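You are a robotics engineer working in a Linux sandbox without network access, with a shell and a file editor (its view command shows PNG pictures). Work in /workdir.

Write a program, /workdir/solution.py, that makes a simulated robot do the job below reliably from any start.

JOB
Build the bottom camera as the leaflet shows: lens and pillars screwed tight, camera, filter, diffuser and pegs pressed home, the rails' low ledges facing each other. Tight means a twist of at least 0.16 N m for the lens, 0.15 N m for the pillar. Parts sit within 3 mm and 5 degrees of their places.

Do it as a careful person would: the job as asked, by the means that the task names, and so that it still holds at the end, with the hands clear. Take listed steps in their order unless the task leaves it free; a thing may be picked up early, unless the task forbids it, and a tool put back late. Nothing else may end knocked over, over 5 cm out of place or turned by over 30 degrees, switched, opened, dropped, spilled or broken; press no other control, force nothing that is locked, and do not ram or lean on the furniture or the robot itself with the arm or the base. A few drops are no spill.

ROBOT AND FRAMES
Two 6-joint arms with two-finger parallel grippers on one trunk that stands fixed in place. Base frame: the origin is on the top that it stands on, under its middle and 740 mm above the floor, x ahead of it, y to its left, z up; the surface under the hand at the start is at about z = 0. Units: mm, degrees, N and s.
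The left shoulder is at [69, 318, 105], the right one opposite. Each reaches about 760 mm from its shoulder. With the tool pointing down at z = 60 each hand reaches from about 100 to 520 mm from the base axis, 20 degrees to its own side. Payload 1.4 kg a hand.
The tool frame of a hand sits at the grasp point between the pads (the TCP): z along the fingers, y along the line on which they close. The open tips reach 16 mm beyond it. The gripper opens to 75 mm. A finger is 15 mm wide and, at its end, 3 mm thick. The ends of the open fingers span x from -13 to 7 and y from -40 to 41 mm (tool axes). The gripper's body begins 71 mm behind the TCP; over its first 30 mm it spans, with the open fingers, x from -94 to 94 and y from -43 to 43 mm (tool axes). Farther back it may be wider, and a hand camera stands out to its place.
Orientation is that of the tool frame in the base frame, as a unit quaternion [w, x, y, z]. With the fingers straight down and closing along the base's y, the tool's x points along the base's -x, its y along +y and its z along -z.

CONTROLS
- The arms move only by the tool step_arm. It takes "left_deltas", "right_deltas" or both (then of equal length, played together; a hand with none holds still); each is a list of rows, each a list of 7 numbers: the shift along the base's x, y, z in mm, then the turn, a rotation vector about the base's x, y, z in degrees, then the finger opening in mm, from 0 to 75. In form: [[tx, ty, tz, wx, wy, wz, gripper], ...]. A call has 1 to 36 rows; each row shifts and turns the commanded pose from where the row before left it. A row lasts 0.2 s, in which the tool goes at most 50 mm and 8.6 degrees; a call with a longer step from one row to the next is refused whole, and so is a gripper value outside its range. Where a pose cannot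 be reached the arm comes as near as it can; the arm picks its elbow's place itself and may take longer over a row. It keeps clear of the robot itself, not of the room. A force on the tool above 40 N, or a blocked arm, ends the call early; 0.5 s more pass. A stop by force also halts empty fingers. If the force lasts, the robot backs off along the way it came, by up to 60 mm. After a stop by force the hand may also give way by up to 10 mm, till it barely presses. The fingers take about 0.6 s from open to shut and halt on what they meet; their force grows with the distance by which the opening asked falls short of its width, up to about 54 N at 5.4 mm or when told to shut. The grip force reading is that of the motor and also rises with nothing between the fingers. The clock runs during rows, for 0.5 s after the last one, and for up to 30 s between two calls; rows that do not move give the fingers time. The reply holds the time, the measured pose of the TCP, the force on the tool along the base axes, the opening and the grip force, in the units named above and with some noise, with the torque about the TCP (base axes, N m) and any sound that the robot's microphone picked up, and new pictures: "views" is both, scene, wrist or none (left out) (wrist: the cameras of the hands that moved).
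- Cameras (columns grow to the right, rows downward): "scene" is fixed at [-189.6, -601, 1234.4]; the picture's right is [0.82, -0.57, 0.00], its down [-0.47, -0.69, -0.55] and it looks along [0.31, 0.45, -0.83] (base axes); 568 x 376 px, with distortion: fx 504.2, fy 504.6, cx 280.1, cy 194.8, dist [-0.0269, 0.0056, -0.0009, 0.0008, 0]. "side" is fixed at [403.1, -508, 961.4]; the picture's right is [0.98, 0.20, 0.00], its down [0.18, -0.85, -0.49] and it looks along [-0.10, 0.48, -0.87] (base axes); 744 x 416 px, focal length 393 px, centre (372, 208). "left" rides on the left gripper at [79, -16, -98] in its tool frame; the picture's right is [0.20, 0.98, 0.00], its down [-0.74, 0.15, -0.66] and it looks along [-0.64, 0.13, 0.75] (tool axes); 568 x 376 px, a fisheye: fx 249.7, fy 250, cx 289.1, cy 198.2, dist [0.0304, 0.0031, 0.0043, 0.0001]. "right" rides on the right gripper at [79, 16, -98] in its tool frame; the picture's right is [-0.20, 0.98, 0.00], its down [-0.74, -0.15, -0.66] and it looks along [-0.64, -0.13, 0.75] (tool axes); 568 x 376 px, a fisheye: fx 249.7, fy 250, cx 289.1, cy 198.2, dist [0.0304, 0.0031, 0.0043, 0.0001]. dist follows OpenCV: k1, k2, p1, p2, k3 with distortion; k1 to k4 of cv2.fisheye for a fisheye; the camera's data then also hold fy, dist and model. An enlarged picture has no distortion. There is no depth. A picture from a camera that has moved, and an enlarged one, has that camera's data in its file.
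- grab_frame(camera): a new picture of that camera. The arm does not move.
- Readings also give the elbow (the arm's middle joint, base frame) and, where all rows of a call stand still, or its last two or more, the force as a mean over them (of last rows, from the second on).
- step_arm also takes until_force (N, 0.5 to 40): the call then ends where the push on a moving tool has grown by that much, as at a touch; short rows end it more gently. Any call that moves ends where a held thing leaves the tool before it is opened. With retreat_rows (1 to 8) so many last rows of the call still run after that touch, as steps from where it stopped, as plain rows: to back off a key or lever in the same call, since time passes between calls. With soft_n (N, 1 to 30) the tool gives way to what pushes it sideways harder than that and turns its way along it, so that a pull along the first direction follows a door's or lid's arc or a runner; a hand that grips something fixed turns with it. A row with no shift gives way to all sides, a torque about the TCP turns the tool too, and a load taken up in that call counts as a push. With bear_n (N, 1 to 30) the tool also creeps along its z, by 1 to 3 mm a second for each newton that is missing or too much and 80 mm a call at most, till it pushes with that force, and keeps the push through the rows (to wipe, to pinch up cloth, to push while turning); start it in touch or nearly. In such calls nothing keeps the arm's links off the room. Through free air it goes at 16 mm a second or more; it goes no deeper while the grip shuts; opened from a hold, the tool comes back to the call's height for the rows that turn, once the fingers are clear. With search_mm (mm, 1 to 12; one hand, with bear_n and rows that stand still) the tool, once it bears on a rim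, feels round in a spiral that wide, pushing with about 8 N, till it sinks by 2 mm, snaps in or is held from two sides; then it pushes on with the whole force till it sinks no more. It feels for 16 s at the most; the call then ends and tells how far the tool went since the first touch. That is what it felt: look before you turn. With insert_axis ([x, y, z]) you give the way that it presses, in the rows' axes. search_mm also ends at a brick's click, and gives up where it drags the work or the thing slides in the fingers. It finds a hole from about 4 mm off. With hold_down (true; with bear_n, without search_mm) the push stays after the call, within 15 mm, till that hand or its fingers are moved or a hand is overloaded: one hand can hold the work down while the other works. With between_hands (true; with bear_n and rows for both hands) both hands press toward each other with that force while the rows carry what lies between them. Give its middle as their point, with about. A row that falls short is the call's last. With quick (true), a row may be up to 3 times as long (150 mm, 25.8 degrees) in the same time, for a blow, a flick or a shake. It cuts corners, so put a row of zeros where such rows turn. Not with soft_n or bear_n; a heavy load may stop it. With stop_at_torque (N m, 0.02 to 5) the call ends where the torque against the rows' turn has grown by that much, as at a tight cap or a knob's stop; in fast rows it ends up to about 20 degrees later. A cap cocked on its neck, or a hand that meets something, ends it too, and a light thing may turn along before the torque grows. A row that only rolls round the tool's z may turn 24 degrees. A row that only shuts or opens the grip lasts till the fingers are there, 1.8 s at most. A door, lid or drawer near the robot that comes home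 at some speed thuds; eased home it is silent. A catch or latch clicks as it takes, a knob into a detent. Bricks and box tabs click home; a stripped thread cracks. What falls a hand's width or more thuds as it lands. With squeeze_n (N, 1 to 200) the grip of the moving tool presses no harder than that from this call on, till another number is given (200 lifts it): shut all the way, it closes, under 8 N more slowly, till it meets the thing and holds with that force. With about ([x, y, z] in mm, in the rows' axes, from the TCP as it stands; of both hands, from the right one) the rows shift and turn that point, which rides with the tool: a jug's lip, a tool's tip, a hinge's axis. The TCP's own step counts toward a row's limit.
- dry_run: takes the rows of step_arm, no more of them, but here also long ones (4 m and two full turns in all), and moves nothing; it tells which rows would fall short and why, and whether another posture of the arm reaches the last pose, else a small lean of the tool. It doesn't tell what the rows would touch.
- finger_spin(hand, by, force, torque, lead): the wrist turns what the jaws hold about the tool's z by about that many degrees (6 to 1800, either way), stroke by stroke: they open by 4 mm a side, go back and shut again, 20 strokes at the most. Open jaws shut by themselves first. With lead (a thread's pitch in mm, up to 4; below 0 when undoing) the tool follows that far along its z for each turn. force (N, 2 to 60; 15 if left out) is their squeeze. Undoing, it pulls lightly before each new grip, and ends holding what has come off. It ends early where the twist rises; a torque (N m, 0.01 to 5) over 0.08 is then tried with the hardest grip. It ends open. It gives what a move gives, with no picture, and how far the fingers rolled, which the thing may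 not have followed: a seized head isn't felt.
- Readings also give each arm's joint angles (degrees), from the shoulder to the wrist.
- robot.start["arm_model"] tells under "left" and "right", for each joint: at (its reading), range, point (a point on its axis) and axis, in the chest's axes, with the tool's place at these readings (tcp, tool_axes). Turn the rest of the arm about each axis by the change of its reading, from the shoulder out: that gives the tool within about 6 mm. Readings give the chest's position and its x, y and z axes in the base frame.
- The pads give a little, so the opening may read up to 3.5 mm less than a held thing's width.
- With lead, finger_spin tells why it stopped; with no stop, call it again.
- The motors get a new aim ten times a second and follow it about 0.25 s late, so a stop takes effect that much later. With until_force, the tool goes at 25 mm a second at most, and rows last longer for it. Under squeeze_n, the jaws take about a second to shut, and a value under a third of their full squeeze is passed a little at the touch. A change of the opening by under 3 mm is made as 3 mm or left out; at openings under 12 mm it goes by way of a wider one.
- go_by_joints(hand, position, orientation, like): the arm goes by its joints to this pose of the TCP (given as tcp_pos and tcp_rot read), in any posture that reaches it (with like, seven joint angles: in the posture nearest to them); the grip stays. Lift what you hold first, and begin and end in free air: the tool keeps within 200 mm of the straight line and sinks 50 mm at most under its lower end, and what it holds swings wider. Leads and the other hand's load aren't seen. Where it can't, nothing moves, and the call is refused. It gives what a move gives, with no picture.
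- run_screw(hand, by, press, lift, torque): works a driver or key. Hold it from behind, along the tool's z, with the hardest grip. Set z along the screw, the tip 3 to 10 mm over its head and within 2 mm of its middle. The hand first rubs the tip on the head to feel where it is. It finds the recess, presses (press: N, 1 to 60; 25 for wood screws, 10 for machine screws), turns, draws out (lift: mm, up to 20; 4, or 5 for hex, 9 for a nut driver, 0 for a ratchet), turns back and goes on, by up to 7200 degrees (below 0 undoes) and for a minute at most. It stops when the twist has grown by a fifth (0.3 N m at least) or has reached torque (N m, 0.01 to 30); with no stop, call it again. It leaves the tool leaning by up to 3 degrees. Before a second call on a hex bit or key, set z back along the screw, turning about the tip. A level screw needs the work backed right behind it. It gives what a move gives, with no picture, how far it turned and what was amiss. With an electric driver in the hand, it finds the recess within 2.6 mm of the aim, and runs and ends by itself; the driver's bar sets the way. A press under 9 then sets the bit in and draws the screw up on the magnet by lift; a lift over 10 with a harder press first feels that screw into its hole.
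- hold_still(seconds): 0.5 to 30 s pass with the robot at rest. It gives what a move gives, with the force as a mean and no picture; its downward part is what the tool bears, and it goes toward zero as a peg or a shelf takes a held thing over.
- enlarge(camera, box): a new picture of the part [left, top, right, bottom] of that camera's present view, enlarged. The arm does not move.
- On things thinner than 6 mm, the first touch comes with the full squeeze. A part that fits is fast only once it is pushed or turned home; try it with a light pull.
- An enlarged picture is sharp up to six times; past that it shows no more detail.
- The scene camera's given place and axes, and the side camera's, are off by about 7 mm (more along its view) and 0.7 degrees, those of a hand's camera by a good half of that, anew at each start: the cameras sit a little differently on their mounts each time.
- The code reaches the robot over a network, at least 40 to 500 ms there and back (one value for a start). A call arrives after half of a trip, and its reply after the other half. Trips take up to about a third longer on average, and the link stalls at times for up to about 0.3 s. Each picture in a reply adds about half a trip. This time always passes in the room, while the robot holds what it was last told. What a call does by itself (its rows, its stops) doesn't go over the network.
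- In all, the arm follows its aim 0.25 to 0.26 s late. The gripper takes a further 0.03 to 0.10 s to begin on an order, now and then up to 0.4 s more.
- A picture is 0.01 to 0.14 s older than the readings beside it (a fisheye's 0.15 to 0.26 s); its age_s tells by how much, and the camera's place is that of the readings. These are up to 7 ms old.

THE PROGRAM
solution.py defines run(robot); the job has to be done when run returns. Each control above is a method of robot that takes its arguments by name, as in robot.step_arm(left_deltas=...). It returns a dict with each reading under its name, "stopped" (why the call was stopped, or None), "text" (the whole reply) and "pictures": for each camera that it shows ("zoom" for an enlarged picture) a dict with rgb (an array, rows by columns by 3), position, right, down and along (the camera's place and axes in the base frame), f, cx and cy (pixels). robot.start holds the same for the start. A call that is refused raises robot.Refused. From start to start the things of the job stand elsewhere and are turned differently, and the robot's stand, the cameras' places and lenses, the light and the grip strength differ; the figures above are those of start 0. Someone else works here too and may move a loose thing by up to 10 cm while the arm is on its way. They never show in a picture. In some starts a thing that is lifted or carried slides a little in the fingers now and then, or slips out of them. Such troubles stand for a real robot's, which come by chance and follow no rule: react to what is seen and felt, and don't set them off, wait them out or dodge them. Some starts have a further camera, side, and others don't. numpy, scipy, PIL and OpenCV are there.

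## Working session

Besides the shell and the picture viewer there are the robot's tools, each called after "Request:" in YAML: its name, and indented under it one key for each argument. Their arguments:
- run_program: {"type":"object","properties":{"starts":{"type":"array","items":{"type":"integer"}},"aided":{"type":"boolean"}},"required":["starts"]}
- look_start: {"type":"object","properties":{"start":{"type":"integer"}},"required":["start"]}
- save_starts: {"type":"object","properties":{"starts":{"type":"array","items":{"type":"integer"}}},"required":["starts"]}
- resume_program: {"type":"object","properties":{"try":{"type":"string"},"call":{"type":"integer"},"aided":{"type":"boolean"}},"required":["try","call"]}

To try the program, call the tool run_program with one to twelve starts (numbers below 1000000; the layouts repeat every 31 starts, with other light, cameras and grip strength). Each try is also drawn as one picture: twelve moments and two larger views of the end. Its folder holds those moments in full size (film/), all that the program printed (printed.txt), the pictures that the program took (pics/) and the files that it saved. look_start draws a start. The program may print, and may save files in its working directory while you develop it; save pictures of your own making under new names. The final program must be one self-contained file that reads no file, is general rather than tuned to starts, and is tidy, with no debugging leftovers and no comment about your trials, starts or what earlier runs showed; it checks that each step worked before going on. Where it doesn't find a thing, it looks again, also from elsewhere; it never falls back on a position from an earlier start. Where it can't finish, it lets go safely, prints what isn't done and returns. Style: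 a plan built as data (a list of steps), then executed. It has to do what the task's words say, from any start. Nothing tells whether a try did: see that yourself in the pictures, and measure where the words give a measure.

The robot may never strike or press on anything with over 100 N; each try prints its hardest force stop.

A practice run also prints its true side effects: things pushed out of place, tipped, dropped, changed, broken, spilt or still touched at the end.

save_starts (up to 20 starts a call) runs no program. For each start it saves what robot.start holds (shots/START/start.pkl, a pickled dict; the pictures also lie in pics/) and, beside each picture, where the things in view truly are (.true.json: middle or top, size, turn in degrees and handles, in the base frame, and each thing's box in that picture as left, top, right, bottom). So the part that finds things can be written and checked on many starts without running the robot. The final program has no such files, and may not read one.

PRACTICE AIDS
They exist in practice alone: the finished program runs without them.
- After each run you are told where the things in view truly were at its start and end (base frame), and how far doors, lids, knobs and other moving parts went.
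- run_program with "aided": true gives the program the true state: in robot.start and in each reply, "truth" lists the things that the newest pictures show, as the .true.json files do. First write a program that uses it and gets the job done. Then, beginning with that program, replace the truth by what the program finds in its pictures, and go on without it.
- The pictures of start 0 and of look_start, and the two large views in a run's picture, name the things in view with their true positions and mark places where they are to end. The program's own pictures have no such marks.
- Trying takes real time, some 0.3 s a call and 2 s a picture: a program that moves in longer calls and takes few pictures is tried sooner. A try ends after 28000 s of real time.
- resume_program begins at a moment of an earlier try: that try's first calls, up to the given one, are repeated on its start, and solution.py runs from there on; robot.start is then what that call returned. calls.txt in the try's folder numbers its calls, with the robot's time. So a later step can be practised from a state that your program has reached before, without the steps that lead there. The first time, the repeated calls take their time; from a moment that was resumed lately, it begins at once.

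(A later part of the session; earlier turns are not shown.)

```bash
cd /workdir/dev; cat src/2_shape.py
```

```text
# ---------------------------------------------------------------- shapes

class Shape:
    """Solids, for clearance and for what hides what, and edges, for fitting to pictures.

    An edge sample holds a point, its direction, the normals and widths of the two faces that
    meet there, its rounding, and whether it also shows when it is not part of the outline."""

    def __init__(self):
        self.solids, self.samples, self.cones = [], np.zeros((0, 16)), []

    def edge(self, points, along, a, b, rounding=0, widths=(99, 99), crease=True):
        columns = [np.broadcast_to(v, (len(points), len(np.atleast_2d(v)[0])))
                   for v in (points, along, a, b, (rounding, *widths, crease))]
        self.samples = np.vstack([self.samples, np.hstack(columns)])

    def line(self, start, end, a, b, spacing=5, **options):
        span = np.subtract(end, start)
        count = int(np.clip(norm(span) / spacing, 3, 24))
        points = start + np.outer((np.arange(count) + 0.5) / count * 0.92 + 0.04, span)
        self.edge(points, unit(span), a, b, **options)

    def rim(self, centre, radius, a, b, rounding=0, **options):
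        """A circular edge; the normals a and b are given as (outward, upward)."""
        count = int(np.clip(2 * radius, 12, 56))
        out = turned(EZ, (np.arange(count) + 0.5) * 360 / count)[:, :3, 0]
        a, b = out * a[0] + EZ * a[1], out * b[0] + EZ * b[1]
        points = centre + radius * out - rounding * (a + b)
        self.edge(points, np.cross(EZ, out), a, b, rounding, **options)

    def solid(self, low, high, is_round=False, bore=0):
        centre, half = np.add(high, low) / 2, np.subtract(high, low) / 2
        self.solids.append((centre, half, is_round, bore))
        return self

    def box(self, low, high, rounding=0, crease=True):
        self.solid(np.add(low, 0.3 * rounding), np.subtract(high, 0.3 * rounding))
        centre, half, axes = np.add(high, low) / 2, np.subtract(high, low) / 2, np.eye(3)
        for i, (a, b) in itertools.product(range(3), CORNERS):
            j, k = (i + 1) % 3, (i + 2) % 3
            middle = centre + (a * axes[j] + b * axes[k]) * (half - rounding)
            reach = axes[i] * (half - rounding)
            self.line(middle - reach, middle + reach, a * axes[j], b * axes[k], rounding=rounding,
                      widths=(2 * half[k], 2 * half[j]), crease=crease)

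    def cylinder(self, radius, z0, z1, at=(0, 0), top_radius=None, bore=0, ends=(-1, 1), **options):
        """A cylinder, cone or tube along z; ends tells which of its rims can be seen."""
        radii = {-1: radius, 1: top_radius or radius}
        rounding = options.get("rounding", 0)
        half = min(radii.values()) - 0.3 * rounding
        self.solid((*np.subtract(at, half), z0), (*np.add(at, half), z1 - 0.3 * rounding), True, bore)
        for end in ends:
            centre, widths = (*at, z1 if end > 0 else z0), (z1 - z0, radii[end] - bore)
            self.rim(centre, radii[end], (1, 0), (0, end), widths=widths, **options)
            if bore:
                self.rim(centre, bore, (-1, 0), (0, end), widths=widths)
        self.cones.append((at, radius, radii[1], z0 + rounding, z1 - rounding))

    def bounds(self):
        """Centre and radius of a ball that holds the shape."""
        ends = np.array([c + s * half for c, half, _, _ in self.solids for s in (-1, 1)])
        return (ends.max(0) + ends.min(0)) / 2, norm(np.ptp(ends, axis=0)) / 2

    def corners(self):
        signs = np.array(list(itertools.product((-1, 1), repeat=3)))
        return np.vstack([centre + signs * half for centre, half, _, _ in self.solids])

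    def edges(self, eye, focal):
        """Points and directions of the edges that show from eye."""
        points, along, a, b = (self.samples[:, i:i + 3] for i in (0, 3, 6, 9))
        rounding, width_a, width_b, crease = self.samples[:, 12:].T
        sight, distance = unit(eye - points), norm(eye - points, axis=1)
        face_a, face_b = (a * sight).sum(1), (b * sight).sum(1)
        outline = face_a * face_b < 0
        across = unit(np.cross(sight, along))
        across *= np.sign((across * (a + b)).sum(1))[:, None]
        points = points + rounding[:, None] * np.where(outline[:, None], across, unit(a + b))
        distinct = np.minimum(face_a * width_a, face_b * width_b) * focal / distance > 3
        shown = outline | (distinct & (crease > 0))
        points, along = [points[shown]], [along[shown]]
        for at, r0, r1, z0, z1 in self.cones:
            offset, slope = eye[:2] - at, (r1 - r0) / (z1 - z0)
            cosine = (r0 + (eye[2] - z0) * slope) / norm(offset)
            count = int(np.clip((z1 - z0) / 2.5, 2, 24))
            rise = (z1 - z0) * ((np.arange(count) + 0.5) / count * 0.9 + 0.05)
            for side in (-1, 1) if abs(cosine) < 1 else ():
                angle = np.arctan2(offset[1], offset[0]) + side * np.arccos(cosine)
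                out = np.array([np.cos(angle), np.sin(angle), 0])
                points.append((*at, z0) + r0 * out + np.outer(rise, EZ + slope * out))
                along.append(np.tile(EZ + slope * out, (count, 1)))
        points, along = np.vstack(points), np.vstack(along)
        shown = ~self.hides(eye, points)
        return points[shown], along[shown]

    def hides(self, eye, points, margin=-0.15):
        """Which points lie behind the shape, grown by margin, as seen from eye."""
        rays = points - eye + 1e-9
        hidden = np.zeros(len(points), bool)
        for centre, half, is_round, bore in self.solids:
            start = eye - centre
            low, high = (-half - margin - start) / rays, (half + margin - start) / rays
            enter = np.minimum(low, high).max(1).clip(0)
            leave = np.maximum(low, high).min(1).clip(None, 1)
            if is_round:
                square = (rays[:, :2] ** 2).sum(1)
                nearest = -rays[:, :2] @ start[:2] / square
                miss = start[:2] @ start[:2] / square - nearest ** 2
                outer, inner = (np.sqrt((r * r / square - miss).clip(0))
                                for r in (half[0] + margin, max(bore - margin, 0)))
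                enter, leave = np.maximum(enter, nearest - outer), np.minimum(leave, nearest + outer)
                leave[(enter > nearest - inner) & (leave < nearest + inner)] = -1
            hidden |= enter < leave
        return hidden

    def centroid(self):
        return np.average([solid[0] for solid in self.solids], 0, [solid[1].prod() for solid in self.solids])

    def scatter(self):
        """Random points within the shape."""
        points = []
        for centre, half, is_round, bore in self.solids:
            inner = RANDOM.uniform(-1, 1, (int(half.prod() / 8) + 1, 3)) * np.maximum(half - 1.5, 0.1)
            radius = norm(inner[:, :2], axis=1)
            points.append(centre + (inner[(radius < half[0] - 1.5) & (radius > bore)] if is_round else inner))
        return RANDOM.permutation(np.vstack(points))[:1000]

    def balls(self):
        """Rows of centre and radius that roughly fill the shape."""
        rows = []
        for centre, half, is_round, _ in self.solids:
            radius = min(half.min(), 13)
            steps = [np.linspace(radius - h, h - radius, int((h - radius) / 6 + 1.9)) for h in half]
            grid = np.array(list(itertools.product(*steps)))
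            if is_round:
                grid = grid[norm(grid[:, :2], axis=1) <= half[0] - radius + 3]
            rows.append(np.c_[centre + grid, np.full(len(grid), radius)])
        return np.vstack(rows)


class Fingers(Shape):
    """The gripper at one opening, in the tool frame."""

    # A finger's cross-sections: z, least x, greatest x, thickness.
    SECTIONS = np.array([(-71, -92, 14, 25), (-54, -88, 11, 25), (-40, -55, 10, 18),
                         (-15, -29, 8, 8), (0, -18, 7, 5), (14, -5, 7, 3)], float)
    OUTER = np.array([(6.24, 3.0, 13.3), (6.41, 7.56, -13.13), (6.51, 23.65, -51.94)])
    INNER = np.array([(6.8, -0.08, 13.95), (-4.61, -0.04, 14.29), (-17.49, 0, 0.35)])
    # Balls round the gripper's body and the wrist.
    BODY = np.array([(x, y, -84, 17) for x in (-80, -54, -28, -2) for y in (-30, 0, 30)]
                    + [(-44, 0, z, 38) for z in (-115, -140, -166)] + [(25, 0, -125, 15)], float)

    def __init__(self, opening):
        super().__init__()
        self.opening = opening
        self.solid((-20, -opening / 2 - 20, -50), (10, opening / 2 + 20, 14))

    def edges(self, eye, focal):
        points, along = [], []
        for side in (-1, 1):
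            inner_shows = side * eye[1] < self.opening / 2 - 3
            for corners in (self.OUTER, self.INNER)[:1 + inner_shows]:
                corners = (corners + EY * self.opening / 2) * (1, side, 1)
                for start, end in zip(corners, corners[1:]):
                    points.append(start + np.outer(np.linspace(0.08, 0.85, 14), end - start))
                    along.append(np.tile(unit(end - start), (14, 1)))
        return np.vstack(points), np.vstack(along)

    def hides(self, eye, points, margin=0.7):
        z = np.arange(-70, 14.1, 3)
        least, greatest, thickness = (np.interp(z, *self.SECTIONS[:, [0, i]].T) for i in (1, 2, 3))
        rays = points - eye
        share = (z - eye[2]) / np.maximum(rays[:, 2:], 1e-3)
        x, y = eye[0] + share * rays[:, :1], eye[1] + share * rays[:, 1:2]
        depth = np.abs(y) - self.opening / 2
        finger = (x > least - margin) & (x < greatest + margin) \
            & (depth > -margin) & (depth < thickness + margin)
        body = (z < -58) & (x < 10) & (np.abs(y) < 75)
        return ((finger | body) & (share < 1)).any(1)

    def balls(self):
        rows = []
        for z in (14, 7, 0, -8, -17, -28, -40, -54, -68):
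            least, greatest, thickness = (np.interp(z, *self.SECTIONS[:, [0, i]].T) for i in (1, 2, 3))
            radius = thickness / 2
            for x in np.linspace(least + radius, greatest - radius, 3 if z > -10 else 4):
                rows.append((x, radius, z, radius))
        rows = np.array(rows + [(x, y, -56, 4) for x in (-93, 11) for y in (4, 26)]) + (0, self.opening / 2, 0, 0)
        return np.vstack([rows, rows * (1, -1, 1, 1)])


def base_shape():
    shape = Shape()
    shape.box((-88, -70, 0), (88, 70, 14), rounding=1.4, crease=False)
    for a, b in CORNERS:
        shape.cylinder(4, 14, 25.7, (72.2 * a, 54.2 * b), ends=(1,))
    inner, outer, top = 22.65, 28.25, 23.2
    for side in turned(EZ, [0, 90, 180, 270]):
        out, across = side[:3, 0], side[:3, 1]
        ends = apply(side, np.array([(inner, -outer, 14), (outer, outer, top)]))
        shape.solid(ends.min(0), ends.max(0))
        for reach, normal in ((outer, out), (inner, -out)):
            for z, widths in ((14, (99, 99)), (top, (9, 5.6))):
                middle = out * reach + z * EZ
                shape.line(middle - across * reach, middle + across * reach, normal, EZ, widths=widths)
    return shape


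def camera_shape():
    shape = Shape()
    shape.box((-22, -22, 0), (22, 22, 40), rounding=2, crease=False)
    shape.cylinder(17, 40, 45, bore=12.9, ends=(1,))
    shape.rim((0, 0, 40), 17, (1, 0), (0, 1))
    return shape


def lens_shape():
    shape = Shape()
    shape.cylinder(12, 0, 4, ends=(-1,))
    shape.cylinder(17, 4, 40)
    shape.cylinder(14.8, 40, 48, ends=(1,))
    for z in (20.8, 22.1):
        shape.rim((0, 0, z), 17, (1, 0), (1, 0))
    shape.rim((0, 0, 48), 12, (0, 1), (0, 1))
    return shape


def filter_shape():
    shape = Shape()
    shape.cylinder(19, 0, 12, rounding=1, crease=False)
    shape.rim((0, 0, 12), 15, (0, 1), (0, 1))
    return shape


def pillar_shape():
    shape = Shape()
    shape.cylinder(13, 0, 80, rounding=0.7)
    shape.cylinder(3.6, 80, 90, ends=())
    shape.cylinder(3.6, 90, 93, top_radius=2.2, ends=(1,))
    return shape


def plate_shape():
    shape = Shape()
    shape.box((-84, -66, 0), (84, 66, 6))
    shape.cylinder(25, 6, 16, bore=21.3, ends=(1,))
    shape.rim((0, 0, 6), 25, (1, 0), (0, 1))
    for a, b in CORNERS:
        shape.rim((72 * a, 54 * b, 6), 4.6, (-1, 0), (0, 1))
        shape.rim((64 * a, 28 * b, 6), 4.4, (-1, 0), (0, 1))
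    return shape


def light_shape():
    shape = Shape()
    shape.cylinder(46, 0, 28, bore=26.2)
    return shape


def diffuser_shape():
    shape = Shape()
    shape.cylinder(25.5, 0, 6, bore=21.5, ends=(-1,))
    shape.cylinder(46, 6, 14.5, bore=21.5, ends=(-1,))
    shape.cylinder(46, 14.5, 16, top_radius=44.5, bore=21.5, ends=(1,), crease=False)
    shape.rim((0, 0, 14.5), 46, (1, 0), (0.7, 0.7))
    return shape


def peg_shape(shape=None, place=(0, 0, 0)):
    shape, at, z = shape or Shape(), place[:2], place[2]
    shape.cylinder(3.6, z, z + 8, at, ends=(-1,))
    shape.cylinder(7, z + 8, z + 58, at, rounding=0.6, crease=False)
    shape.cylinder(3, z + 58, z + 63.6, at, ends=())
    shape.cylinder(3, z + 63.6, z + 67, at, top_radius=1.6, ends=(1,), crease=False)
    return shape


def rail_shape():
    shape = Shape()
    shape.box((-78, -7, 0), (78, 7, 10))
    shape.box((-56, -2.5, 10), (56, 7, 16))
    for x in (-64, 64):
        shape.rim((x, 0, 10), 3.4, (-1, 0), (0, 1))
    return shape


def holder_shape(pegs=()):
    shape = Shape()
    shape.box((-101, -22.3, 0), (101, 22.3, 13.5), crease=False)
    for place in pegs:
        peg_shape(shape, place)
    return shape


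class Obstacles:
    """The table and a set of posed shapes, asked for their distance from balls."""

    FAR = 30.0

    def __init__(self, posed_shapes, bench):
        self.solids, self.bench, boxes = [], bench, []
        for T, shape in posed_shapes:
            for centre, half, is_round, bore in shape.solids:
                frame = T @ pose(centre)
                self.solids.append((inv(frame).astype(np.float32), half, is_round, bore))
                boxes.append(frame[:3, 3] + np.outer((-1, 1), np.abs(frame[:3, :3]) @ half))
        self.low, self.high = np.array(boxes).transpose(1, 0, 2)

    def gaps(self, points, radii, floor=0):
        """For each row of balls, the least gap between them and anything."""
        gaps = np.minimum(self.FAR, (points[..., 2] - radii - floor).min(1))
        points, reach = points.astype(np.float32), radii.max() + self.FAR
        low, high = points.min(1)[:, None] - reach, points.max(1)[:, None] + reach
        near = ((self.low < high) & (self.high > low)).all(2)
        for i in np.flatnonzero(near.any(0)):
            to_local, half, is_round, bore = self.solids[i]
            x, y, z = np.abs(apply(to_local, points[near[:, i]])).transpose(2, 0, 1)
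            if is_round:
                radius = np.hypot(x, y)
                side = np.maximum(radius - half[0], bore - radius)
            else:
                side = np.maximum(x - half[0], y - half[1])
            gap = (np.maximum(side, z - half[2]) - radii).min(1)
            gaps[near[:, i]] = np.minimum(gaps[near[:, i]], gap)
        return gaps
```

```bash
cd /workdir/dev; cat dbg.py; cat build.py sub.py; cat src/75_find.py
```

```text
import sys,os,time,pickle; sys.path.insert(0,'/workdir/dev'); sys.path.insert(0,'/workdir')
os.environ['OMP_NUM_THREADS']=os.environ['OPENBLAS_NUM_THREADS']='1'
import main
from main import *
cv2.setNumThreads(1)
np.set_printoptions(precision=2,suppress=True,linewidth=200)
KINDS={'camera base':BASE,'camera':CAMERA,'lens':LENS,'lens filter':FILTER,'pillar':PILLAR,'brass peg':PEG,'carrier plate':PLATE,'ring light':LIGHT,'diffuser ring':DIFFUSER,'board rail':RAIL}
def truepose(t):
    R=turned(EZ,t['yaw'])@turned(EY,90 if t['tilt']>45 else 0); return pose(np.array(t['centre'])-R[:3,2]*t['size'][2]/2)@R
class Log:
    def __init__(s,robot):
        s.robot=robot; s.start=robot.start; s.Refused=robot.Refused; s.last=robot.start; s.n=0; s.truth=robot.start.get('truth'); s.f=open('log.txt','w'); s.g=open('texts.txt','w'); s.pic=0; s.t0=time.time(); s.wall=4200; s.troubles=99
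    def p(s,*a):
        print('[%d %.0f]'%(s.n,s.last['t']),*a,file=s.f,flush=True)
        if isinstance(a[0],str) and a[0]=='TROUBLE':
            s.troubles-=1
            if s.troubles<=0: raise SystemExit
    def tr(s,p): return terr(None,s,p).split(' est')[0]
    def rel(s,p,goal,tag=''): s.p('   REL',tag,twist(inv(goal)@p.pose),s.tr(p))
    def __getattr__(s,n):
        def f(**k):
            if time.time()-s.t0>s.wall: s.p('WALL LIMIT'); raise SystemExit
            r=getattr(s.robot,n)(**k); s.n+=1
            if 'left_tcp_pos' in r: s.last=r
            if r.get('truth'): s.truth=r['truth']
            x=[l for l in r['text'].split('\n') if not re.match(r"stops so far|(left|right)(_(tcp|force|mean|wrist|grip|grasp|joint|elbow)| joints allow)|chest|t:|truth|picture",l) and l.strip()]
            if n in('enlarge','grab_frame'): x=[]
            print(s.n,n,{a:((len(b),np.sum(b,0)[:6].round(1).tolist()) if 'deltas' in a else b) for a,b in k.items() if a!='box'},x,*[(h[0],r[h+'_joint angles'],r[h+'_force'],r[h+'_wrist_torque'],r[h+'_grip_width']) for h in ('left','right') if h+'_force' in r and (h+'_deltas' in k or k.get('hand')==h)],file=s.g,flush=True)
            if x: s.p('   TEXT',n,' | '.join(x)[:400])
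            return r
        return f
def overlay(cell,arm,view,parts):
    im=np.ascontiguousarray((255*(view.rgb[:,:,::-1]/255)**.75).astype(np.uint8))
    for part in parts:
        T=inv(arm.camera_place.pose)@part.pose; P,_=part.shape.edges(inv(T)[:3,3],view.focal[0]); X=apply(T,P); X=X[view.shows(X)]
        if len(X) and not isinstance(part.shape,Fingers): X=X[~cell.hidden(arm,X,[part])]
        for u in view.pixels(X): cv2.circle(im,tuple((u*16).astype(int)),18,(0,0,255) if part.parent is not arm else (255,0,255),-1,cv2.LINE_AA,4)
    return im
def hook(R):
    os.makedirs('ov',exist_ok=True)
    obs,fit0=Cell.observe,View.fit
    def fit(s,*a,**k): R.fit=fit0(s,*a,**k); return R.fit
    def observe(s,arm,view,part,*a,**k):
        before=inv(arm.camera_place.pose)@part.pose; t0=time.process_time()
        r=obs(s,arm,view,part,*a,**k); f=R.fit
        if f: R.p('     obs',part.kind.name,'OK ' if r else 'BAD','q%.2f v%.1f s%.0f'%(f.quality,f.share,f.surprise),difference(arm.camera_place.pose@f.pose,arm.camera_place.pose@before),'%.2fs'%(time.process_time()-t0))
        view.__dict__.setdefault('seen',[]).append(part)
        cv2.imwrite('ov/%04d.jpg'%R.n,overlay(s,arm,view,view.seen),[1,85])
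        return r
    Cell.observe=observe; View.fit=fit
def terr(cell,R,part):
    T=[t for t in R.truth or [] if KINDS.get(t['name']) is part.kind]
    if not T: return 'no truth'
    c=apply(part.pose,EZ*T[0]['size'][2]/2); t=min(T,key=lambda t:norm(c-t['centre']))
    I=lambda v:np.array(v,int).tolist()
    return f"{part.kind.name} {I(t['centre'])} yaw {I(t['yaw'])} tilt {t['tilt']} z {I(t['foot_top_z'])} est {c.round(1)} lean {lean(part.pose):.1f}"
def save(cell,R,name):
    for o in [cell]+cell.arms: o.robot=None
    pickle.dump((cell,R.n),open(f'{name}.pkl','wb'))
    for o in [cell]+cell.arms: o.robot=R
    R.p('CHECKPOINT',name)
def load(R,path):
    cell,R.n=pickle.load(open('/workdir/runs/'+path,'rb'))
    for o in [cell]+cell.arms: o.robot=R
    K={k.name:k for k in [*KINDS.values(),HOLDER]}
    for p in cell.parts: p.kind=K[p.kind.name]
    return cell
def part(cell,kind,k=0): return [p for p in cell.parts if p.kind.name==kind][k]
def resync(cell,R,p):
    T=[t for t in R.truth if KINDS.get(t['name']) is p.kind]
    t=min(T,key=lambda t:norm(p.middle-t['centre'])); p.reset(truepose(t),resting(1,1))
def rel(cell,R,p,goal):
    R.p('   REL',p.kind.name,twist(inv(goal)@p.pose),'|',terr(cell,R,p).split(' est')[0])
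def st(R,a,tag=''):
    R.p('   ST',tag,'pos',a.pose[:3,3],'aim-read',difference(a.aim,a.read_pose()),'F',a.reading('force'),'T',a.reading('wrist_torque'),'w',a.reading('grip_width'),a.reading('grasp_force'))
def bring(cell,R,p,goal):
    t=time.process_time(); legs=route(cell,p,goal()); R.p('ROUTE',[(a.side,n,twist(T).round()) for a,n,T in legs],round(route.cost,1),round(time.process_time()-t,1))
    for a,n,T in legs[:-1]:
        pick(cell,a,p,n); R.p(terr(cell,R,p), twist(p.value@p.kind.grasps[n].tool))
        set_down(cell,a,n,T); R.p(terr(cell,R,p))
    a,n,_=legs[-1]
    pick(cell,a,p,n); R.p(terr(cell,R,p), twist(p.value@p.kind.grasps[n].tool))
    turn=easiest_turn(cell,a,p,n,goal()); return a,n,turn,lambda h: raised(goal()@turn,h)@inv(p.value)
def report(cell,R):
    import lay; cwd=os.getcwd(); s=int(cwd.split('start')[-1])%31; os.chdir('/workdir'); T=lay.things(s); os.chdir(cwd)
    R.p('BENCH',twist(cell.bench.pose),'leaflet',cell.bench.leaflet is not None and twist(inv(cell.bench.pose)@cell.bench.leaflet)); o=[]
    for p in cell.parts:
        C=[t for t in T if KINDS.get(t['name']) is p.kind]
        if not C: o.append(f'{p.kind.name} {p.middle.round()}'); continue
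        c=apply(p.pose,EZ*C[0]['size'][2]/2); t=min(C,key=lambda t:norm(c-t['centre'])); yaw=np.degrees(np.arctan2(p.pose[1,0],p.pose[0,0]))
        o.append(f"{p.kind.name} {norm(c-t['centre']):.0f}"+(f" y{(yaw-t['yaw']+90)%360-90:.0f}" if p.kind is RAIL else ''))
    R.p('STOCK','; '.join(o))
def go(robot,resume=None,steps=None,stop=99,wall=4200,troubles=6):
    R=Log(robot); R.wall=wall; R.troubles=troubles; hook(R); t0=time.process_time(); sv0,co0=main.survey,main.carry_out
    if resume:
        cell=load(R,resume+'.pkl'); mounted=[cell.parts[i] for i in cell.mounted]
        for a in cell.arms: a.grasp=None
        main.Cell=lambda robot: cell; main.survey=lambda *a: None
    else:
        def survey(cell,stock):
            try: sv0(cell,stock)
            finally: report(cell,R)
            cell.mounted=[]; save(cell,R,'c0')
        main.survey=survey; mounted=[]
    def carry_out(cell,step,done):
        i=len(done)
        if i<len(mounted): return mounted[i]
        if i>=stop: raise SystemExit
        p=co0(cell,step,done); cell.mounted=[cell.parts.index(q) for q in done+[p]]; save(cell,R,'c%d'%(i+1)); return p
    main.carry_out=carry_out
    try: main.run(R)
    except SystemExit: pass
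    except Exception: import traceback; R.p('CRASH',traceback.format_exc()); print('CRASH')
    R.p('FINISHED cpu',round(time.process_time()-t0))
def goal_of(cell,kind,k=0):
    step=[s for s in PLAN if s.kind is kind][k%sum(s.kind is kind for s in PLAN)]
    return (part(cell,'base').pose if step.on is BASE else goal_of(cell,step.on)[0])@step.place,step
def drops(robot,kinds,wall=1500,resume=None):
    R=Log(robot); R.wall=wall; hook(R); rng=np.random.default_rng(int(os.getcwd().split('start')[-1]))
    try:
        if resume: cell=load(R,resume+'.pkl')
        else:
            cell=Cell(R)
            try: survey(cell,STOCK)
            finally: report(cell,R)
            cell.mounted=[]; save(cell,R,'c0')
        count={}
        for kind in kinds:
            k=count[kind]=count.get(kind,-1)+1; P=[p for p in cell.parts if p.kind is kind]; p=P[k%len(P)]; goal,step=goal_of(cell,kind,k)
            for attempt in range(3):
              try:
                if attempt: recover(cell); locate(cell,p)
                a,g,T=route(cell,p,goal,step.leeway)[0]; pick(cell,a,p,g)
                T=T@easiest_turn(cell,a,p,g,T,step.leeway); way=cell.path(a,a.solve(raised(T,30)@inv(p.value)))
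                share=rng.choice([0,.25,.25,.5,1]); mid=a.angles+share*(way[0]-a.angles)
                if share: a.follow([mid],35,rest=0)
                R.p('DROP',kind.name,share,p.middle); a.set_grip(g.width+7); break
              except (Trouble,R.Refused) as e: R.p('TROUBLE0',e)
            for attempt in range(3):
              try:
                recover(cell)
                if not isinstance(p.parent,Arm): locate(cell,p)
                R.p('FOUND',terr(cell,R,p)); save(cell,R,'d%d'%R.n)
                a,g,T=route(cell,p,goal,step.leeway)[0]
                if a.held is not p: pick(cell,a,p,g)
                R.p('PICKED',terr(cell,R,p),'zdot %.2f'%p.pose[2,2])
                for T in stopovers(cell,p,cell.obstacles(a,[p],alone=True),60,also=[pose()]*(kind in (RAIL,PLATE))):
                    if np.isfinite(hold_costs(a,kind,[a.grasp],T,cell.obstacles(a,[p],alone=True)).min()): set_down(cell,a,T); break
                R.p('DONE',kind.name,a.held); break
              except (Trouble,R.Refused) as e:
                R.p('TROUBLE1',e,[(t['centre'],t['tilt']) for t in R.truth if KINDS.get(t['name']) is kind])
                if 'be found' in str(e): break
            for a in cell.arms:
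                if a.held: a.set_grip(75); cell.parts.remove(a.held); a.held=None
    except SystemExit: pass
    except Exception: import traceback; R.p('CRASH',traceback.format_exc()); print('CRASH')
    R.p('FINISHED')
import glob,sys
src=''.join(open(f).read() for f in sorted(glob.glob('/workdir/dev/src/[0-9]*.py')))
open('/workdir/dev/main.py','w').write(src.rstrip()+'\n')
import glob
def sub(p,*pairs):
    p=glob.glob('/workdir/dev/src/'+p+'*')[0] if '/' not in p else p
    s=open(p).read()
    for a,b in pairs:
        assert a in s,(p,a)
        s=s.replace(a,b)
    open(p,'w').write(s)
# ---------------------------------------------------------------- finding things

LEVELS = (0, 0, 7, 14, 30, 60, 100, 130)    # heights at which a fallen part is sought


@dataclass(eq=False)
class Sighting:
    kind: Kind
    pose: np.ndarray
    sigma: tuple
    merit: float    # from 0 to 1: how well it agrees with the pictures

    @property
    def middle(self):
        return apply(self.pose, self.kind.shape.centroid())


class Scan:
    """A whole picture, of a hand's camera or the scene's, in which things are sought by colour and edges.

    A pixel's tints are its brightness, red less green and blue less green, as logarithms, and
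    taken against those of the table, which cancels the light and the camera's colour cast."""

    def __init__(self, cell, arm=None, sought=None):
        self.cell, self.arm = cell, arm
        self.view = arm.picture() if arm else View(cell.robot.start["pictures"]["scene"])
        self.camera = arm.camera_place.pose if arm else self.view.read_pose
        grid = np.moveaxis(np.mgrid[:self.view.size[1]:4, :self.view.size[0]:4][::-1], 0, -1)
        self.rays = self.view.rays(grid.reshape(-1, 2))
        self.shown = self.uncovered([sought])
        logs = np.log(cv2.GaussianBlur(self.view.rgb.astype(np.float32), (0, 0), 0.8) + 15)
        tints = logs @ np.float32([(1 / 3, 1, 0), (1 / 3, -1, -1), (1 / 3, 0, 1)])
        sample = tints[::4, ::4].reshape(-1, 3)[self.shown & self.level(0)[1]]
        if len(sample) < 50:
            raise Trouble("the table is out of sight")
        sample = sample[np.abs(sample[:, 0] - np.median(sample[:, 0])) < 0.4]
        greenest = sample[sample[:, 1:].sum(1) <= np.percentile(sample[:, 1:].sum(1), 30)]
        self.tints = tints - np.median(greenest, axis=0)
        self.open = cv2.resize(np.float32(self.shown.reshape(grid.shape[:2])), tuple(self.view.size))
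        if sought:
            unlike = [part for part in cell.parts if not part.kind.resembles(sought.kind)]
            unexplained = np.float32(self.uncovered([sought, *unlike]).reshape(grid.shape[:2]))
            self.traces = self.mask(sought.kind.colour, cv2.resize(unexplained, tuple(self.view.size)))

    def uncovered(self, without):
        """At which of every fourth pixel no known thing is seen, but for the parts named."""
        shown = self.rays[:, 2] > 0.5
        if self.arm:
            shown &= ~self.cell.hidden(self.arm, apply(inv(self.camera), self.level(0)[0]), without, 3)
        return shown

    def level(self, height):
        """Where every fourth pixel's ray meets a level, and which of these are near and over the table."""
        depth = (self.camera[2, 3] - height) / np.maximum(-self.rays @ self.camera[2, :3], 0.05)
        points = apply(self.camera, self.rays * depth[:, None])
        near = depth < 680 if self.arm else norm(points - 250 * EX, axis=1) < 400
        return points, near & self.cell.bench.is_on(points)

    def mask(self, colour, where=None):
        mask = np.float32(cv2.inRange(self.tints, *map(np.float32, colour)) > 0)
        return cv2.GaussianBlur(mask, (0, 0), 1.2) * (self.open if where is None else where)

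    def sample(self, maps, points):
        uv = self.view.pixels(apply(inv(self.camera), points)).clip(-9, 9999)
        return cv2.remap(maps, uv.astype(np.float32), None, cv2.INTER_LINEAR)

    def patches(self, kind, rest):
        """Poses at rest in which a kind's colour fills its shape, with bare table round it."""
        middle, inside, around = kind.probes(rest)
        size, extent = kind.shape.bounds()[1], np.ptp(apply(rest, kind.shape.scatter()), axis=0)
        maps = np.dstack([self.mask(kind.colour), self.mask(BARE), self.open])
        points, good = self.level(middle[2] + inside[:, 2].mean())
        good &= maps[::4, ::4, 0].ravel() > 0.4

        def poses(places):
            return pose(places * (1, 1, 0) + middle * EZ, places * EZ)

        def scores(places):
            within, beside = (self.sample(maps, apply(poses(places), each)).mean(1) for each in (inside, around))
            within, beside = (each / each[:, 2:].clip(0.7) for each in (within, beside))
            return within[:, 0] * beside[:, 1] - beside[:, 0] / 2

        if not good.any():
            return []
        yaws = RANDOM.uniform(-180, 180, 1200)
        offsets = apply(turned(EZ, yaws), RANDOM.choice(inside, (1200, 1)))[:, 0]
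        places = np.c_[(RANDOM.choice(points[good], 1200) - offsets)[:, :2], yaws]
        for width in (1, 0.6, 0.3, 0.15, 0):
            values, peaks = scores(places), []
            while len(peaks) < 5 and values.max() > 0.16 - 0.1 * width:
                peaks.append((values.max(), places[values.argmax()]))
                apart = apply(inv(poses(peaks[-1][1])), places)
                values[(np.abs(apart) < 0.8 * extent + 8)[:, :2].all(1)] = 0
            if not peaks:
                return []
            places = np.array([place for _, place in peaks])
            jitter = RANDOM.normal(size=(90, 1, 3)) * width * (3 + size / 20, 3 + size / 20, 3 + 300 / size)
            places = np.vstack([places, *(places + jitter)])
        return [(value, poses(place) @ pose(-middle) @ rest) for value, place in peaks if value > 0.4 * peaks[0][0]]

    def find(self, kind):
        """Sightings of a kind that lies on the table as it is laid out."""
        sightings = []
        for value, T in self.patches(kind, kind.rests[0]):
            quality, T, _ = max((self.cell.try_out(self.arm, self.view, kind, each, loosely(kind))
                                 for each in kind.either_way(T)), key=lambda tried: tried[0])
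            if quality > 0.3:
                sightings.append(Sighting(kind, T, loosely(kind), quality * np.sqrt(value)))
        return sightings


def seek(cell, scans, part, rest):
    """Sightings of a lost part that lies about as at rest, on anything, from its colour in several scans."""
    kind, things = part.kind, Obstacles(cell.things([part]), cell.bench)
    middle, inside, around = kind.probes(rest)
    balls, size = kind.shape.balls(), kind.shape.bounds()[1]
    balls = balls[np.linspace(0, len(balls) - 1, 40).astype(int)]
    maps = [(scan, np.dstack([scan.traces, np.maximum(scan.open, scan.traces)])) for scan in scans]

    def poses(places):
        return pose(places[..., :3], places[..., 3:] * (1, 1, 0)) @ turned(EZ, places[..., 5]) @ pose(-middle) @ rest

    def scores(places):
        T = poses(places) @ inv(rest) @ pose(middle)
        within, beside = (sum(scan.sample(both, apply(T, each)).mean(1) for scan, both in maps)
                          for each in (inside, around[:32]))
        gaps = things.gaps(apply(poses(places), balls[:, :3]), balls[:, 3])
        return (within[:, 0] - beside[:, 0] / 2) / (within[:, 1] + 0.4) \
            - (np.abs(gaps) - 2).clip(0) / 40 - norm(places[:, 3:5], axis=1) / 300

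    seeds = [points[near & (scan.traces[::4, ::4].ravel() > 0.4)] for scan in scans
             for points, near in (scan.level(middle[2] + level) for level in LEVELS)]
    if not any(map(len, seeds)):
        return []
    places = np.c_[RANDOM.choice(np.vstack(seeds), 4000), np.zeros((4000, 2)), RANDOM.uniform(-180, 180, 4000)]
    for width in (1.5, 1, 1, 0.6, 0.4, 0.2, 0):
        values, peaks = scores(places), []
        for _ in range(2 + int(4 * width)):
            peaks.append((values.max(), places[values.argmax()]))
            values[norm(places[:, :3] - peaks[-1][1][:3], axis=1) < size / 2] = -9
        places = np.array([place for _, place in peaks])
        jitter = RANDOM.normal(size=(150, 1, 6)) * width * (4 + size / 20, 4 + size / 20, 3, 5, 5, 3 + 300 / size)
        places = np.vstack([places, *(places + jitter * (RANDOM.random((150, 1, 6)) < 0.6))])
    sightings = []
    for value, place in peaks:
        is_flat = abs(place[2] - middle[2]) < 4.5 and norm(place[3:5]) < 9
        if is_flat:
            place[2:5] = middle[2], 0, 0
        if value > 0.3:
            sightings.append(Sighting(kind, poses(place), resting(4 + size / 16, 7) if is_flat else (5, 5, 4, 6, 6, 7), value))
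    return sightings


def overviews(cell, side, sought=None):
    """Scans of the whole bench from high above it, with the wrists tipped to one side."""
    for arm in cell.arms:
        for heading in range(120, -31, -30):
            posture = MIRROR[arm.side] * (heading, 105, -82, 0, -42 * side, -90 * side)
            if cell.is_free(arm, posture):
                with suppress(Trouble):
                    cell.make_room(arm)
                    cell.travel(arm, posture)
                    yield Scan(cell, arm, sought)


def depth_in_others(cell, kind, T, sought):
    """How deep a thing at T would lie within the known things."""
    balls = kind.shape.balls()
    return -Obstacles(cell.things([sought]), cell.bench).gaps(apply(T, balls[:, :3])[None], balls[:, 3], floor=-99)[0]


def likeliest(cell, sightings, sought=None):
    """One sighting for each place, the best supported first, but none inside a known thing."""
    def near(one):
        return [other for other in sightings if other.kind is one.kind and norm(other.middle - one.middle) < 20]

    sightings = sorted(sightings, key=lambda one: -one.merit - 0.1 * sum(other.merit for other in near(one)))
    while sightings:
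        best = sightings[0]
        same = near(best)
        sightings = [other for other in sightings if other not in same]
        if depth_in_others(cell, best.kind, best.pose, sought) < 16:
            yield best


def end_evidence(view, kind, fit, flip, hidden):
    """How much a picture speaks for a fit and against the same turned end for end."""
    evidence = fit.evidence(view.fit(kind.shape, fit.pose @ flip, np.eye(6), hidden) or fit, kind.detail)
    if kind.knurl:
        evidence += 8 * (view.stripes(fit.pose, *kind.knurl) - view.stripes(fit.pose @ flip, *kind.knurl))
    return evidence


def confirm(cell, sighting, part=None):
    """Looks at a sighting from close by; if it is real, the part (or a new one) is put there."""
    kind, ways = sighting.kind, sighting.kind.either_way(sighting.pose)
    best, evidence, flip = 0, 0, inv(ways[0]) @ ways[-1]
    for attempt in range(4):
        arm = cell.visit(sighting.middle, anew=attempt > 0)
        view = arm.picture(apply(sighting.pose, kind.shape.corners() * 1.2))
        cell.observe_rest(arm, view, [part])
        qualities, poses, fits = zip(*(cell.try_out(arm, view, kind, T, sighting.sigma, [part]) for T in ways))
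        way = int(np.argmax(qualities))
        if qualities[way] > max(0.45, best - 0.1):
            ways = kind.either_way(poses[way])[::-1 if way else 1]
            evidence += (-1) ** way * end_evidence(view, kind, fits[way], flip,
                                                   lambda points: cell.hidden(arm, points, [part]))
        best = max(best, *qualities)
        cell.robot.p('   CONFIRM', kind.name, sighting.middle, round(sighting.merit, 2), np.array(qualities), round(evidence, 1))
        if best < 0.35 + 0.07 * attempt or best > 0.45 and depth_in_others(cell, kind, ways[0], part) > 8:
            return None
        if best > 0.6 - 0.02 * attempt and (len(ways) == 1 or abs(evidence) > 9):
            break
    part = part or cell.add(kind, pose(), np.zeros(6))
    part.reset(ways[0 if evidence > 0 else -1], sighting.sigma)
    cell.observe(arm, view, part)
    return part


def find_base(cell):
    """Seeks the base from above, then from close by; gives it with the arm that sees it."""
    for side in (1, -1, 1):
        sightings = []
        for scan in overviews(cell, side):
            sightings += scan.find(BASE)
            if any(sighting.merit > 0.6 for sighting in sightings):
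                break
        for sighting in itertools.islice(likeliest(cell, sightings), 4):
            arm = cell.visit(sighting.middle, distance=280)
            for closer in itertools.islice(likeliest(cell, Scan(cell, arm).find(BASE)), 2):
                base = cell.add(BASE, closer.pose, resting(15, 7))
                if cell.observe(arm, arm.picture(base.outline()), base, least_quality=0.55):
                    return arm, base
                cell.parts.remove(base)
    raise Trouble("the base can't be found")


def calibrate_on_base(cell):
    """Finds the base and, by looking at it from several sides, the errors of both arms."""
    first, base = find_base(cell)
    for arm in sorted(cell.arms, key=lambda each: each is not first):
        cell.make_room(arm)
        for distance in (300, 280, 230, 230, 230):
            posture = cell.vantage(arm, base.middle, distance, anew=True)
            if posture is not None:
                cell.travel(arm, posture)
                cell.look(arm, base)


def survey(cell, stock):
    """Finds the base, the leaflet and as many things of each kind as stock tells."""
    cell.bench.find_top(Scan(cell))
    for arm in cell.arms:
        arm.renew_aim()
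        cell.calibrate_hand(arm)
        arm.follow([np.array([arm.angles[0], 105, -82, 0, 0, 0])])
    calibrate_on_base(cell)
    missing = dict(stock)
    for side in (1, -1, 1):
        sightings = []
        for scan in overviews(cell, side):
            cell.bench.note(scan)
            sightings += [sighting for kind in missing for sighting in scan.find(kind)]
        cell.bench.find_leaflet()
        for kind in missing:
            for sighting in itertools.islice(likeliest(cell, [s for s in sightings if s.kind is kind]), 8):
                part = confirm(cell, sighting)
                for place in PEG_PLACES if part and kind is FULL_HOLDER else ():
                    part.kind = HOLDER
                    cell.add(PEG, pose(place), (1, 1, 1, 1, 1, 0), part)
                missing[kind] -= part is not None
                if not missing[kind]:
                    break
        missing = {kind: count for kind, count in missing.items() if count}
        if not missing:
            cell.wary = False
            return
    raise Trouble("not found: " + ", ".join(kind.name for kind in missing))


def locate(cell, part):
    """Makes sure of where a part is, and seeks it if it is gone."""
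    def is_found(more_scans=()):
        scans.extend(more_scans)
        sightings = [sighting for rest in part.kind.rests for sighting in seek(cell, scans, part, rest)]
        return any(confirm(cell, sighting, part) for sighting in sorted(sightings, key=lambda one: -one.merit)[:3])

    cell.wary, scans, seen = True, [], 0
    for anew, distance in ((False, 230), (True, 260), (True, 300)):
        with suppress(Trouble):
            if seen < 2:
                arm = cell.visit(part.middle, anew, distance)
                seen += cell.look(arm, part) > 0.5
                scans.append(Scan(cell, arm, part))
    found = seen == 2 or is_found() or is_found(overviews(cell, 1, part)) or is_found(overviews(cell, -1, part))
    cell.wary = False
    if not found:
        raise Trouble(f"the {part.kind.name} can't be found")
```

```bash
cd /workdir; grep -nE "STEP|TROUBLE|ROUTE|TEXT|RENEW" runs/039_start40/log.txt | grep -vE "heard: a snap" | cut -c1-260 | tail -42
```

```text
539:[105 450] STEP 0 camera cpu 267 MB 114
540:[105 450] ROUTE camera [('right', 0, array([ 237., -214.,   14.,   -0.,    0.,   -2.]))] 0.5
570:[132 501]    TEXT step_arm heard: snap
576:[137 508] STEP 1 lens cpu 279 MB 116
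577:[137 508] ROUTE lens [('left', 14, array([ 437.,  423.,   17.,  120.,   14., -120.])), ('left', 23, array([122.,  13.,   0.,   0.,   0.,  66.])), ('right', 0, array([ 237., -215.,   56.,   -0.,    0.,   87.]))] 16.0
625:[194 641]    TEXT step_arm stopped in row 6 (right hand): the held thing left the tool; the commanded pose is now the measured one
626:[194 641] TROUBLE the arm was stopped: stopped in row 6 (right hand): the held thing left the tool; the commanded pose is now the measured one
641:[215 690] ROUTE lens [('right', 17, array([244., -88.,  17., -88.,  55.,  88.])), ('left', 23, array([ 185.,  124.,    0.,   -0.,   -0., -137.])), ('right', 1, array([ 237., -215.,   56.,   -0.,    0.,   87.]))] 14.8
720:[287 855]    TEXT step_arm heard: pop
725:[291 862]    TEXT step_arm heard: snap
809:[364 1054]    TEXT step_arm heard: pop
811:[366 1057]    TEXT step_arm heard: snap
817:[369 1061] STEP 2 filter cpu 391 MB 133
818:[369 1061] ROUTE filter [('right', 0, array([ 237., -214.,   96.,    0.,   -0.,   28.]))] 2.7
851:[393 1110]    TEXT step_arm heard: snap
859:[398 1116] STEP 3 pillar cpu 403 MB 133
860:[398 1116] ROUTE pillar [('left', 13, array([ 426., -173.,    0.,    0.,    0.,  -36.])), ('right', 0, array([ 311., -163.,   14.,   -0.,    0.,   -2.]))] 7.9
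1013:[535 1439] STEP 4 pillar cpu 453 MB 133
1014:[535 1439] ROUTE pillar [('left', 13, array([ 414., -178.,    0.,    0.,    0.,  108.])), ('right', 0, array([ 306., -271.,   14.,   -0.,    0.,   -2.]))] 8.4
1160:[652 1732] STEP 5 pillar cpu 500 MB 133
1161:[652 1732] ROUTE pillar [('left', 20, array([199., 173.,  13., -40.,  83.,  40.])), ('left', 11, array([260., -14.,   0.,   0.,   0., -13.])), ('right', 0, array([ 162., -265.,   14.,   -0.,    0.,   -2.]))] 19.4
1714:[1001 2395] STEP 6 pillar cpu 608 MB 134
1715:[1001 2395] ROUTE pillar [('right', 12, array([329., -45.,   0.,   0.,   0., -31.])), ('right', 0, array([ 167., -157.,   14.,   -0.,    0.,   -2.]))] 9.8
1735:[1030 2461] RENEW [-0.34  0.5  -2.07  0.91 -0.11 -0.42]
1839:[1127 2678] STEP 7 plate cpu 642 MB 134
1840:[1127 2678] ROUTE plate [('right', 25, array([ 236., -213.,   94.,   -0.,    0.,   -2.]))] 1.0
1867:[1148 2739] TROUBLE the base was not where it had been
1868:[1152 2745] ROUTE plate [('right', 25, array([ 236., -213.,   94.,   -0.,    0.,   -2.]))] 2.1
1869:[1153 2750]    TEXT step_arm right hand out of reach, approached as far as the arm can: row 16 (row 16: the arm would meet the other arm; short by 13.0 mm and 3.0 degrees)
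1870:[1153 2750] TROUBLE the arm was stopped: out of reach
1871:[1153 2750] TROUBLE it found no way there; nothing moved
1872:[1153 2750] TROUBLE it found no way there; nothing moved
1873:[1153 2750] TROUBLE it found no way there; nothing moved
1874:[1153 2750] TROUBLE it found no way there; nothing moved
1875:[1153 2750] TROUBLE it found no way there; nothing moved
```

```bash
cd /workdir; grep -nE "STEP|TROUBLE|ROUTE|TEXT|RENEW" runs/039_start34/log.txt | grep -vE "heard: a snap" | cut -c1-240 | tail -52
```

```text
562:[102 442] STEP 0 camera cpu 276 MB 115
563:[102 442] ROUTE camera [('left', 0, array([ 212.,  118.,   14.,   -0.,    0., -156.]))] 0.6
723:[219 660]    TEXT step_arm heard: snap
729:[224 667] STEP 1 lens cpu 343 MB 114
730:[224 667] ROUTE lens [('left', 18, array([ 205.,  -53.,   17.,  114.,   25., -114.])), ('right', 23, array([ 93., -83.,   0.,   0.,   0., -81.])), ('left', 0, array([ 212.,  118.,   55.,   -1.,   -1., -156.]))] 19.7
805:[299 854]    TEXT step_arm heard: pop
810:[302 858]    TEXT step_arm heard: snap
854:[332 941]    TEXT step_arm left hand out of reach, approached as far as the arm can: row 1 (row 1: the arm can't take that pose from this posture; short by 0.0 mm and 3.0 degrees)
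886:[353 1002]    TEXT step_arm heard: pop
888:[355 1004]    TEXT step_arm heard: snap
930:[382 1069] STEP 2 filter cpu 428 MB 114
931:[382 1069] ROUTE filter [('left', 0, array([212., 117.,  95.,  -0.,  -1.,  39.]))] 2.5
932:[384 1080] RENEW [ 0.43 -0.87  2.42 -1.62 -0.05 -0.07]
1367:[587 1458]    TEXT step_arm heard: snap
1375:[592 1465] STEP 3 pillar cpu 555 MB 114
1376:[592 1465] ROUTE pillar [('left', 13, array([189., -72.,   0.,   0.,   0., -47.])), ('left', 0, array([ 169.,   38.,   14.,   -0.,    0., -156.]))] 7.8
1400:[610 1512]    TEXT step_arm left hand out of reach, approached as far as the arm can: row 1 (row 1: the arm can't take that pose from this posture; short by 0.0 mm and 4.0 degrees)
1405:[614 1529] RENEW [-0.21  1.82 -7.27  5.54 -0.01  0.02]
1601:[729 1733] TROUBLE the pillar doesn't go into its seat
1602:[733 1737] ROUTE pillar [('left', 0, array([ 169.,   38.,   14.,   -0.,    0., -156.]))] 1.4
1853:[910 2087] STEP 4 pillar cpu 656 MB 114
1854:[910 2087] ROUTE pillar [('left', 13, array([ 382.,  181.,    0.,   -0.,   -0., -175.])), ('left', 1, array([ 125.,  136.,   14.,   -0.,    0., -155.]))] 10.6
1865:[923 2113]    TEXT step_arm stopped in row 4 (left hand): the held thing left the tool; the commanded pose is now the measured one
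1866:[923 2113] TROUBLE the arm was stopped: stopped in row 4 (left hand): the held thing left the tool; the commanded pose is now the measured one
1879:[941 2140] ROUTE pillar [('left', 12, array([ 245.,  328.,    0.,   -0.,   -0., -152.])), ('left', 1, array([ 125.,  136.,   14.,   -0.,    0., -156.]))] 10.3
1998:[1052 2407] STEP 5 pillar cpu 713 MB 114
1999:[1052 2407] ROUTE pillar [('left', 12, array([197., 395.,   0.,   0.,   0., -90.])), ('left', 1, array([ 255.,  196.,   14.,   -0.,    0., -155.]))] 9.8
2008:[1064 2437]    TEXT step_arm heard: thud | stopped in row 15 (left hand): the held thing left the tool; the commanded pose is now the measured one
2009:[1064 2437] TROUBLE the arm was stopped: stopped in row 15 (left hand): the held thing left the tool; the commanded pose is now the measured one
2034:[1094 2494] ROUTE pillar [('left', 18, array([315., 358.,  13., -90.,  53.,  90.])), ('left', 11, array([334., 185.,   0.,   0.,   0., -39.])), ('left', 1, array([ 255.,  196.,   14.,   -0.,    0., -155.]))] 22.0
2037:[1099 2525] TROUBLE the pillar is not where it was
2076:[1190 2722] ROUTE pillar [('left', 11, array([363., 213.,   0.,   0.,   0., -59.])), ('left', 1, array([ 255.,  196.,   14.,   -0.,    0., -155.]))] 8.8
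2091:[1206 2757]    TEXT step_arm left hand out of reach, approached as far as the arm can: row 1 (row 1: the arm can't take that pose from this posture; short by 0.0 mm and 4.0 degrees)
2094:[1210 2767] RENEW [ 0.09  1.56 -7.54  5.53 -0.96  0.04]
2184:[1302 2976] STEP 6 pillar cpu 854 MB 114
2185:[1302 2976] ROUTE pillar [('left', 16, array([215., 424.,  13.,  49.,  80., -49.])), ('left', 11, array([302., 517.,   0.,   0.,   0., 158.])), ('left', 1, array([ 300.,   98.,   14.,   -0.,    0., -155.]))] 16.7
2225:[1350 3072]    TEXT step_arm left hand out of reach, approached as far as the arm can: row 1 (row 1: the arm can't take that pose from this posture; short by 0.0 mm and 3.0 degrees)
2227:[1354 3080] RENEW [-0.33  1.39 -6.83  4.88  0.06 -0.38]
2364:[1451 3313] STEP 7 plate cpu 906 MB 114
2365:[1451 3313] ROUTE plate [('right', 11, array([ 212.,  117.,   94.,   -0.,    0., -155.]))] 2.8
2399:[1474 3369] TROUBLE the base was not where it had been
2400:[1478 3374] ROUTE plate [('right', 11, array([ 212.,  117.,   94.,   -0.,    0., -155.]))] 2.8
2401:[1479 3381]    TEXT step_arm right hand out of reach, approached as far as the arm can: row 27 (row 27: the arm would meet the other arm; short by 36.0 mm and 4.0 degrees)
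2402:[1479 3381] TROUBLE the arm was stopped: out of reach
2403:[1483 3385] ROUTE plate [('right', 11, array([ 212.,  117.,   94.,   -0.,    0., -155.]))] 4.2
2404:[1484 3387]    TEXT step_arm right hand out of reach, approached as far as the arm can: row 1 (row 1: the arm would meet the other arm; short by 25.0 mm and 6.0 degrees)
2405:[1484 3387] TROUBLE the arm was stopped: out of reach
2406:[1487 3389]    TEXT step_arm right hand out of reach, approached as far as the arm can: row 1 (row 1: the arm would meet the other arm; short by 12.0 mm and 1.0 degrees)
2407:[1487 3389] TROUBLE the arm was stopped: out of reach
```

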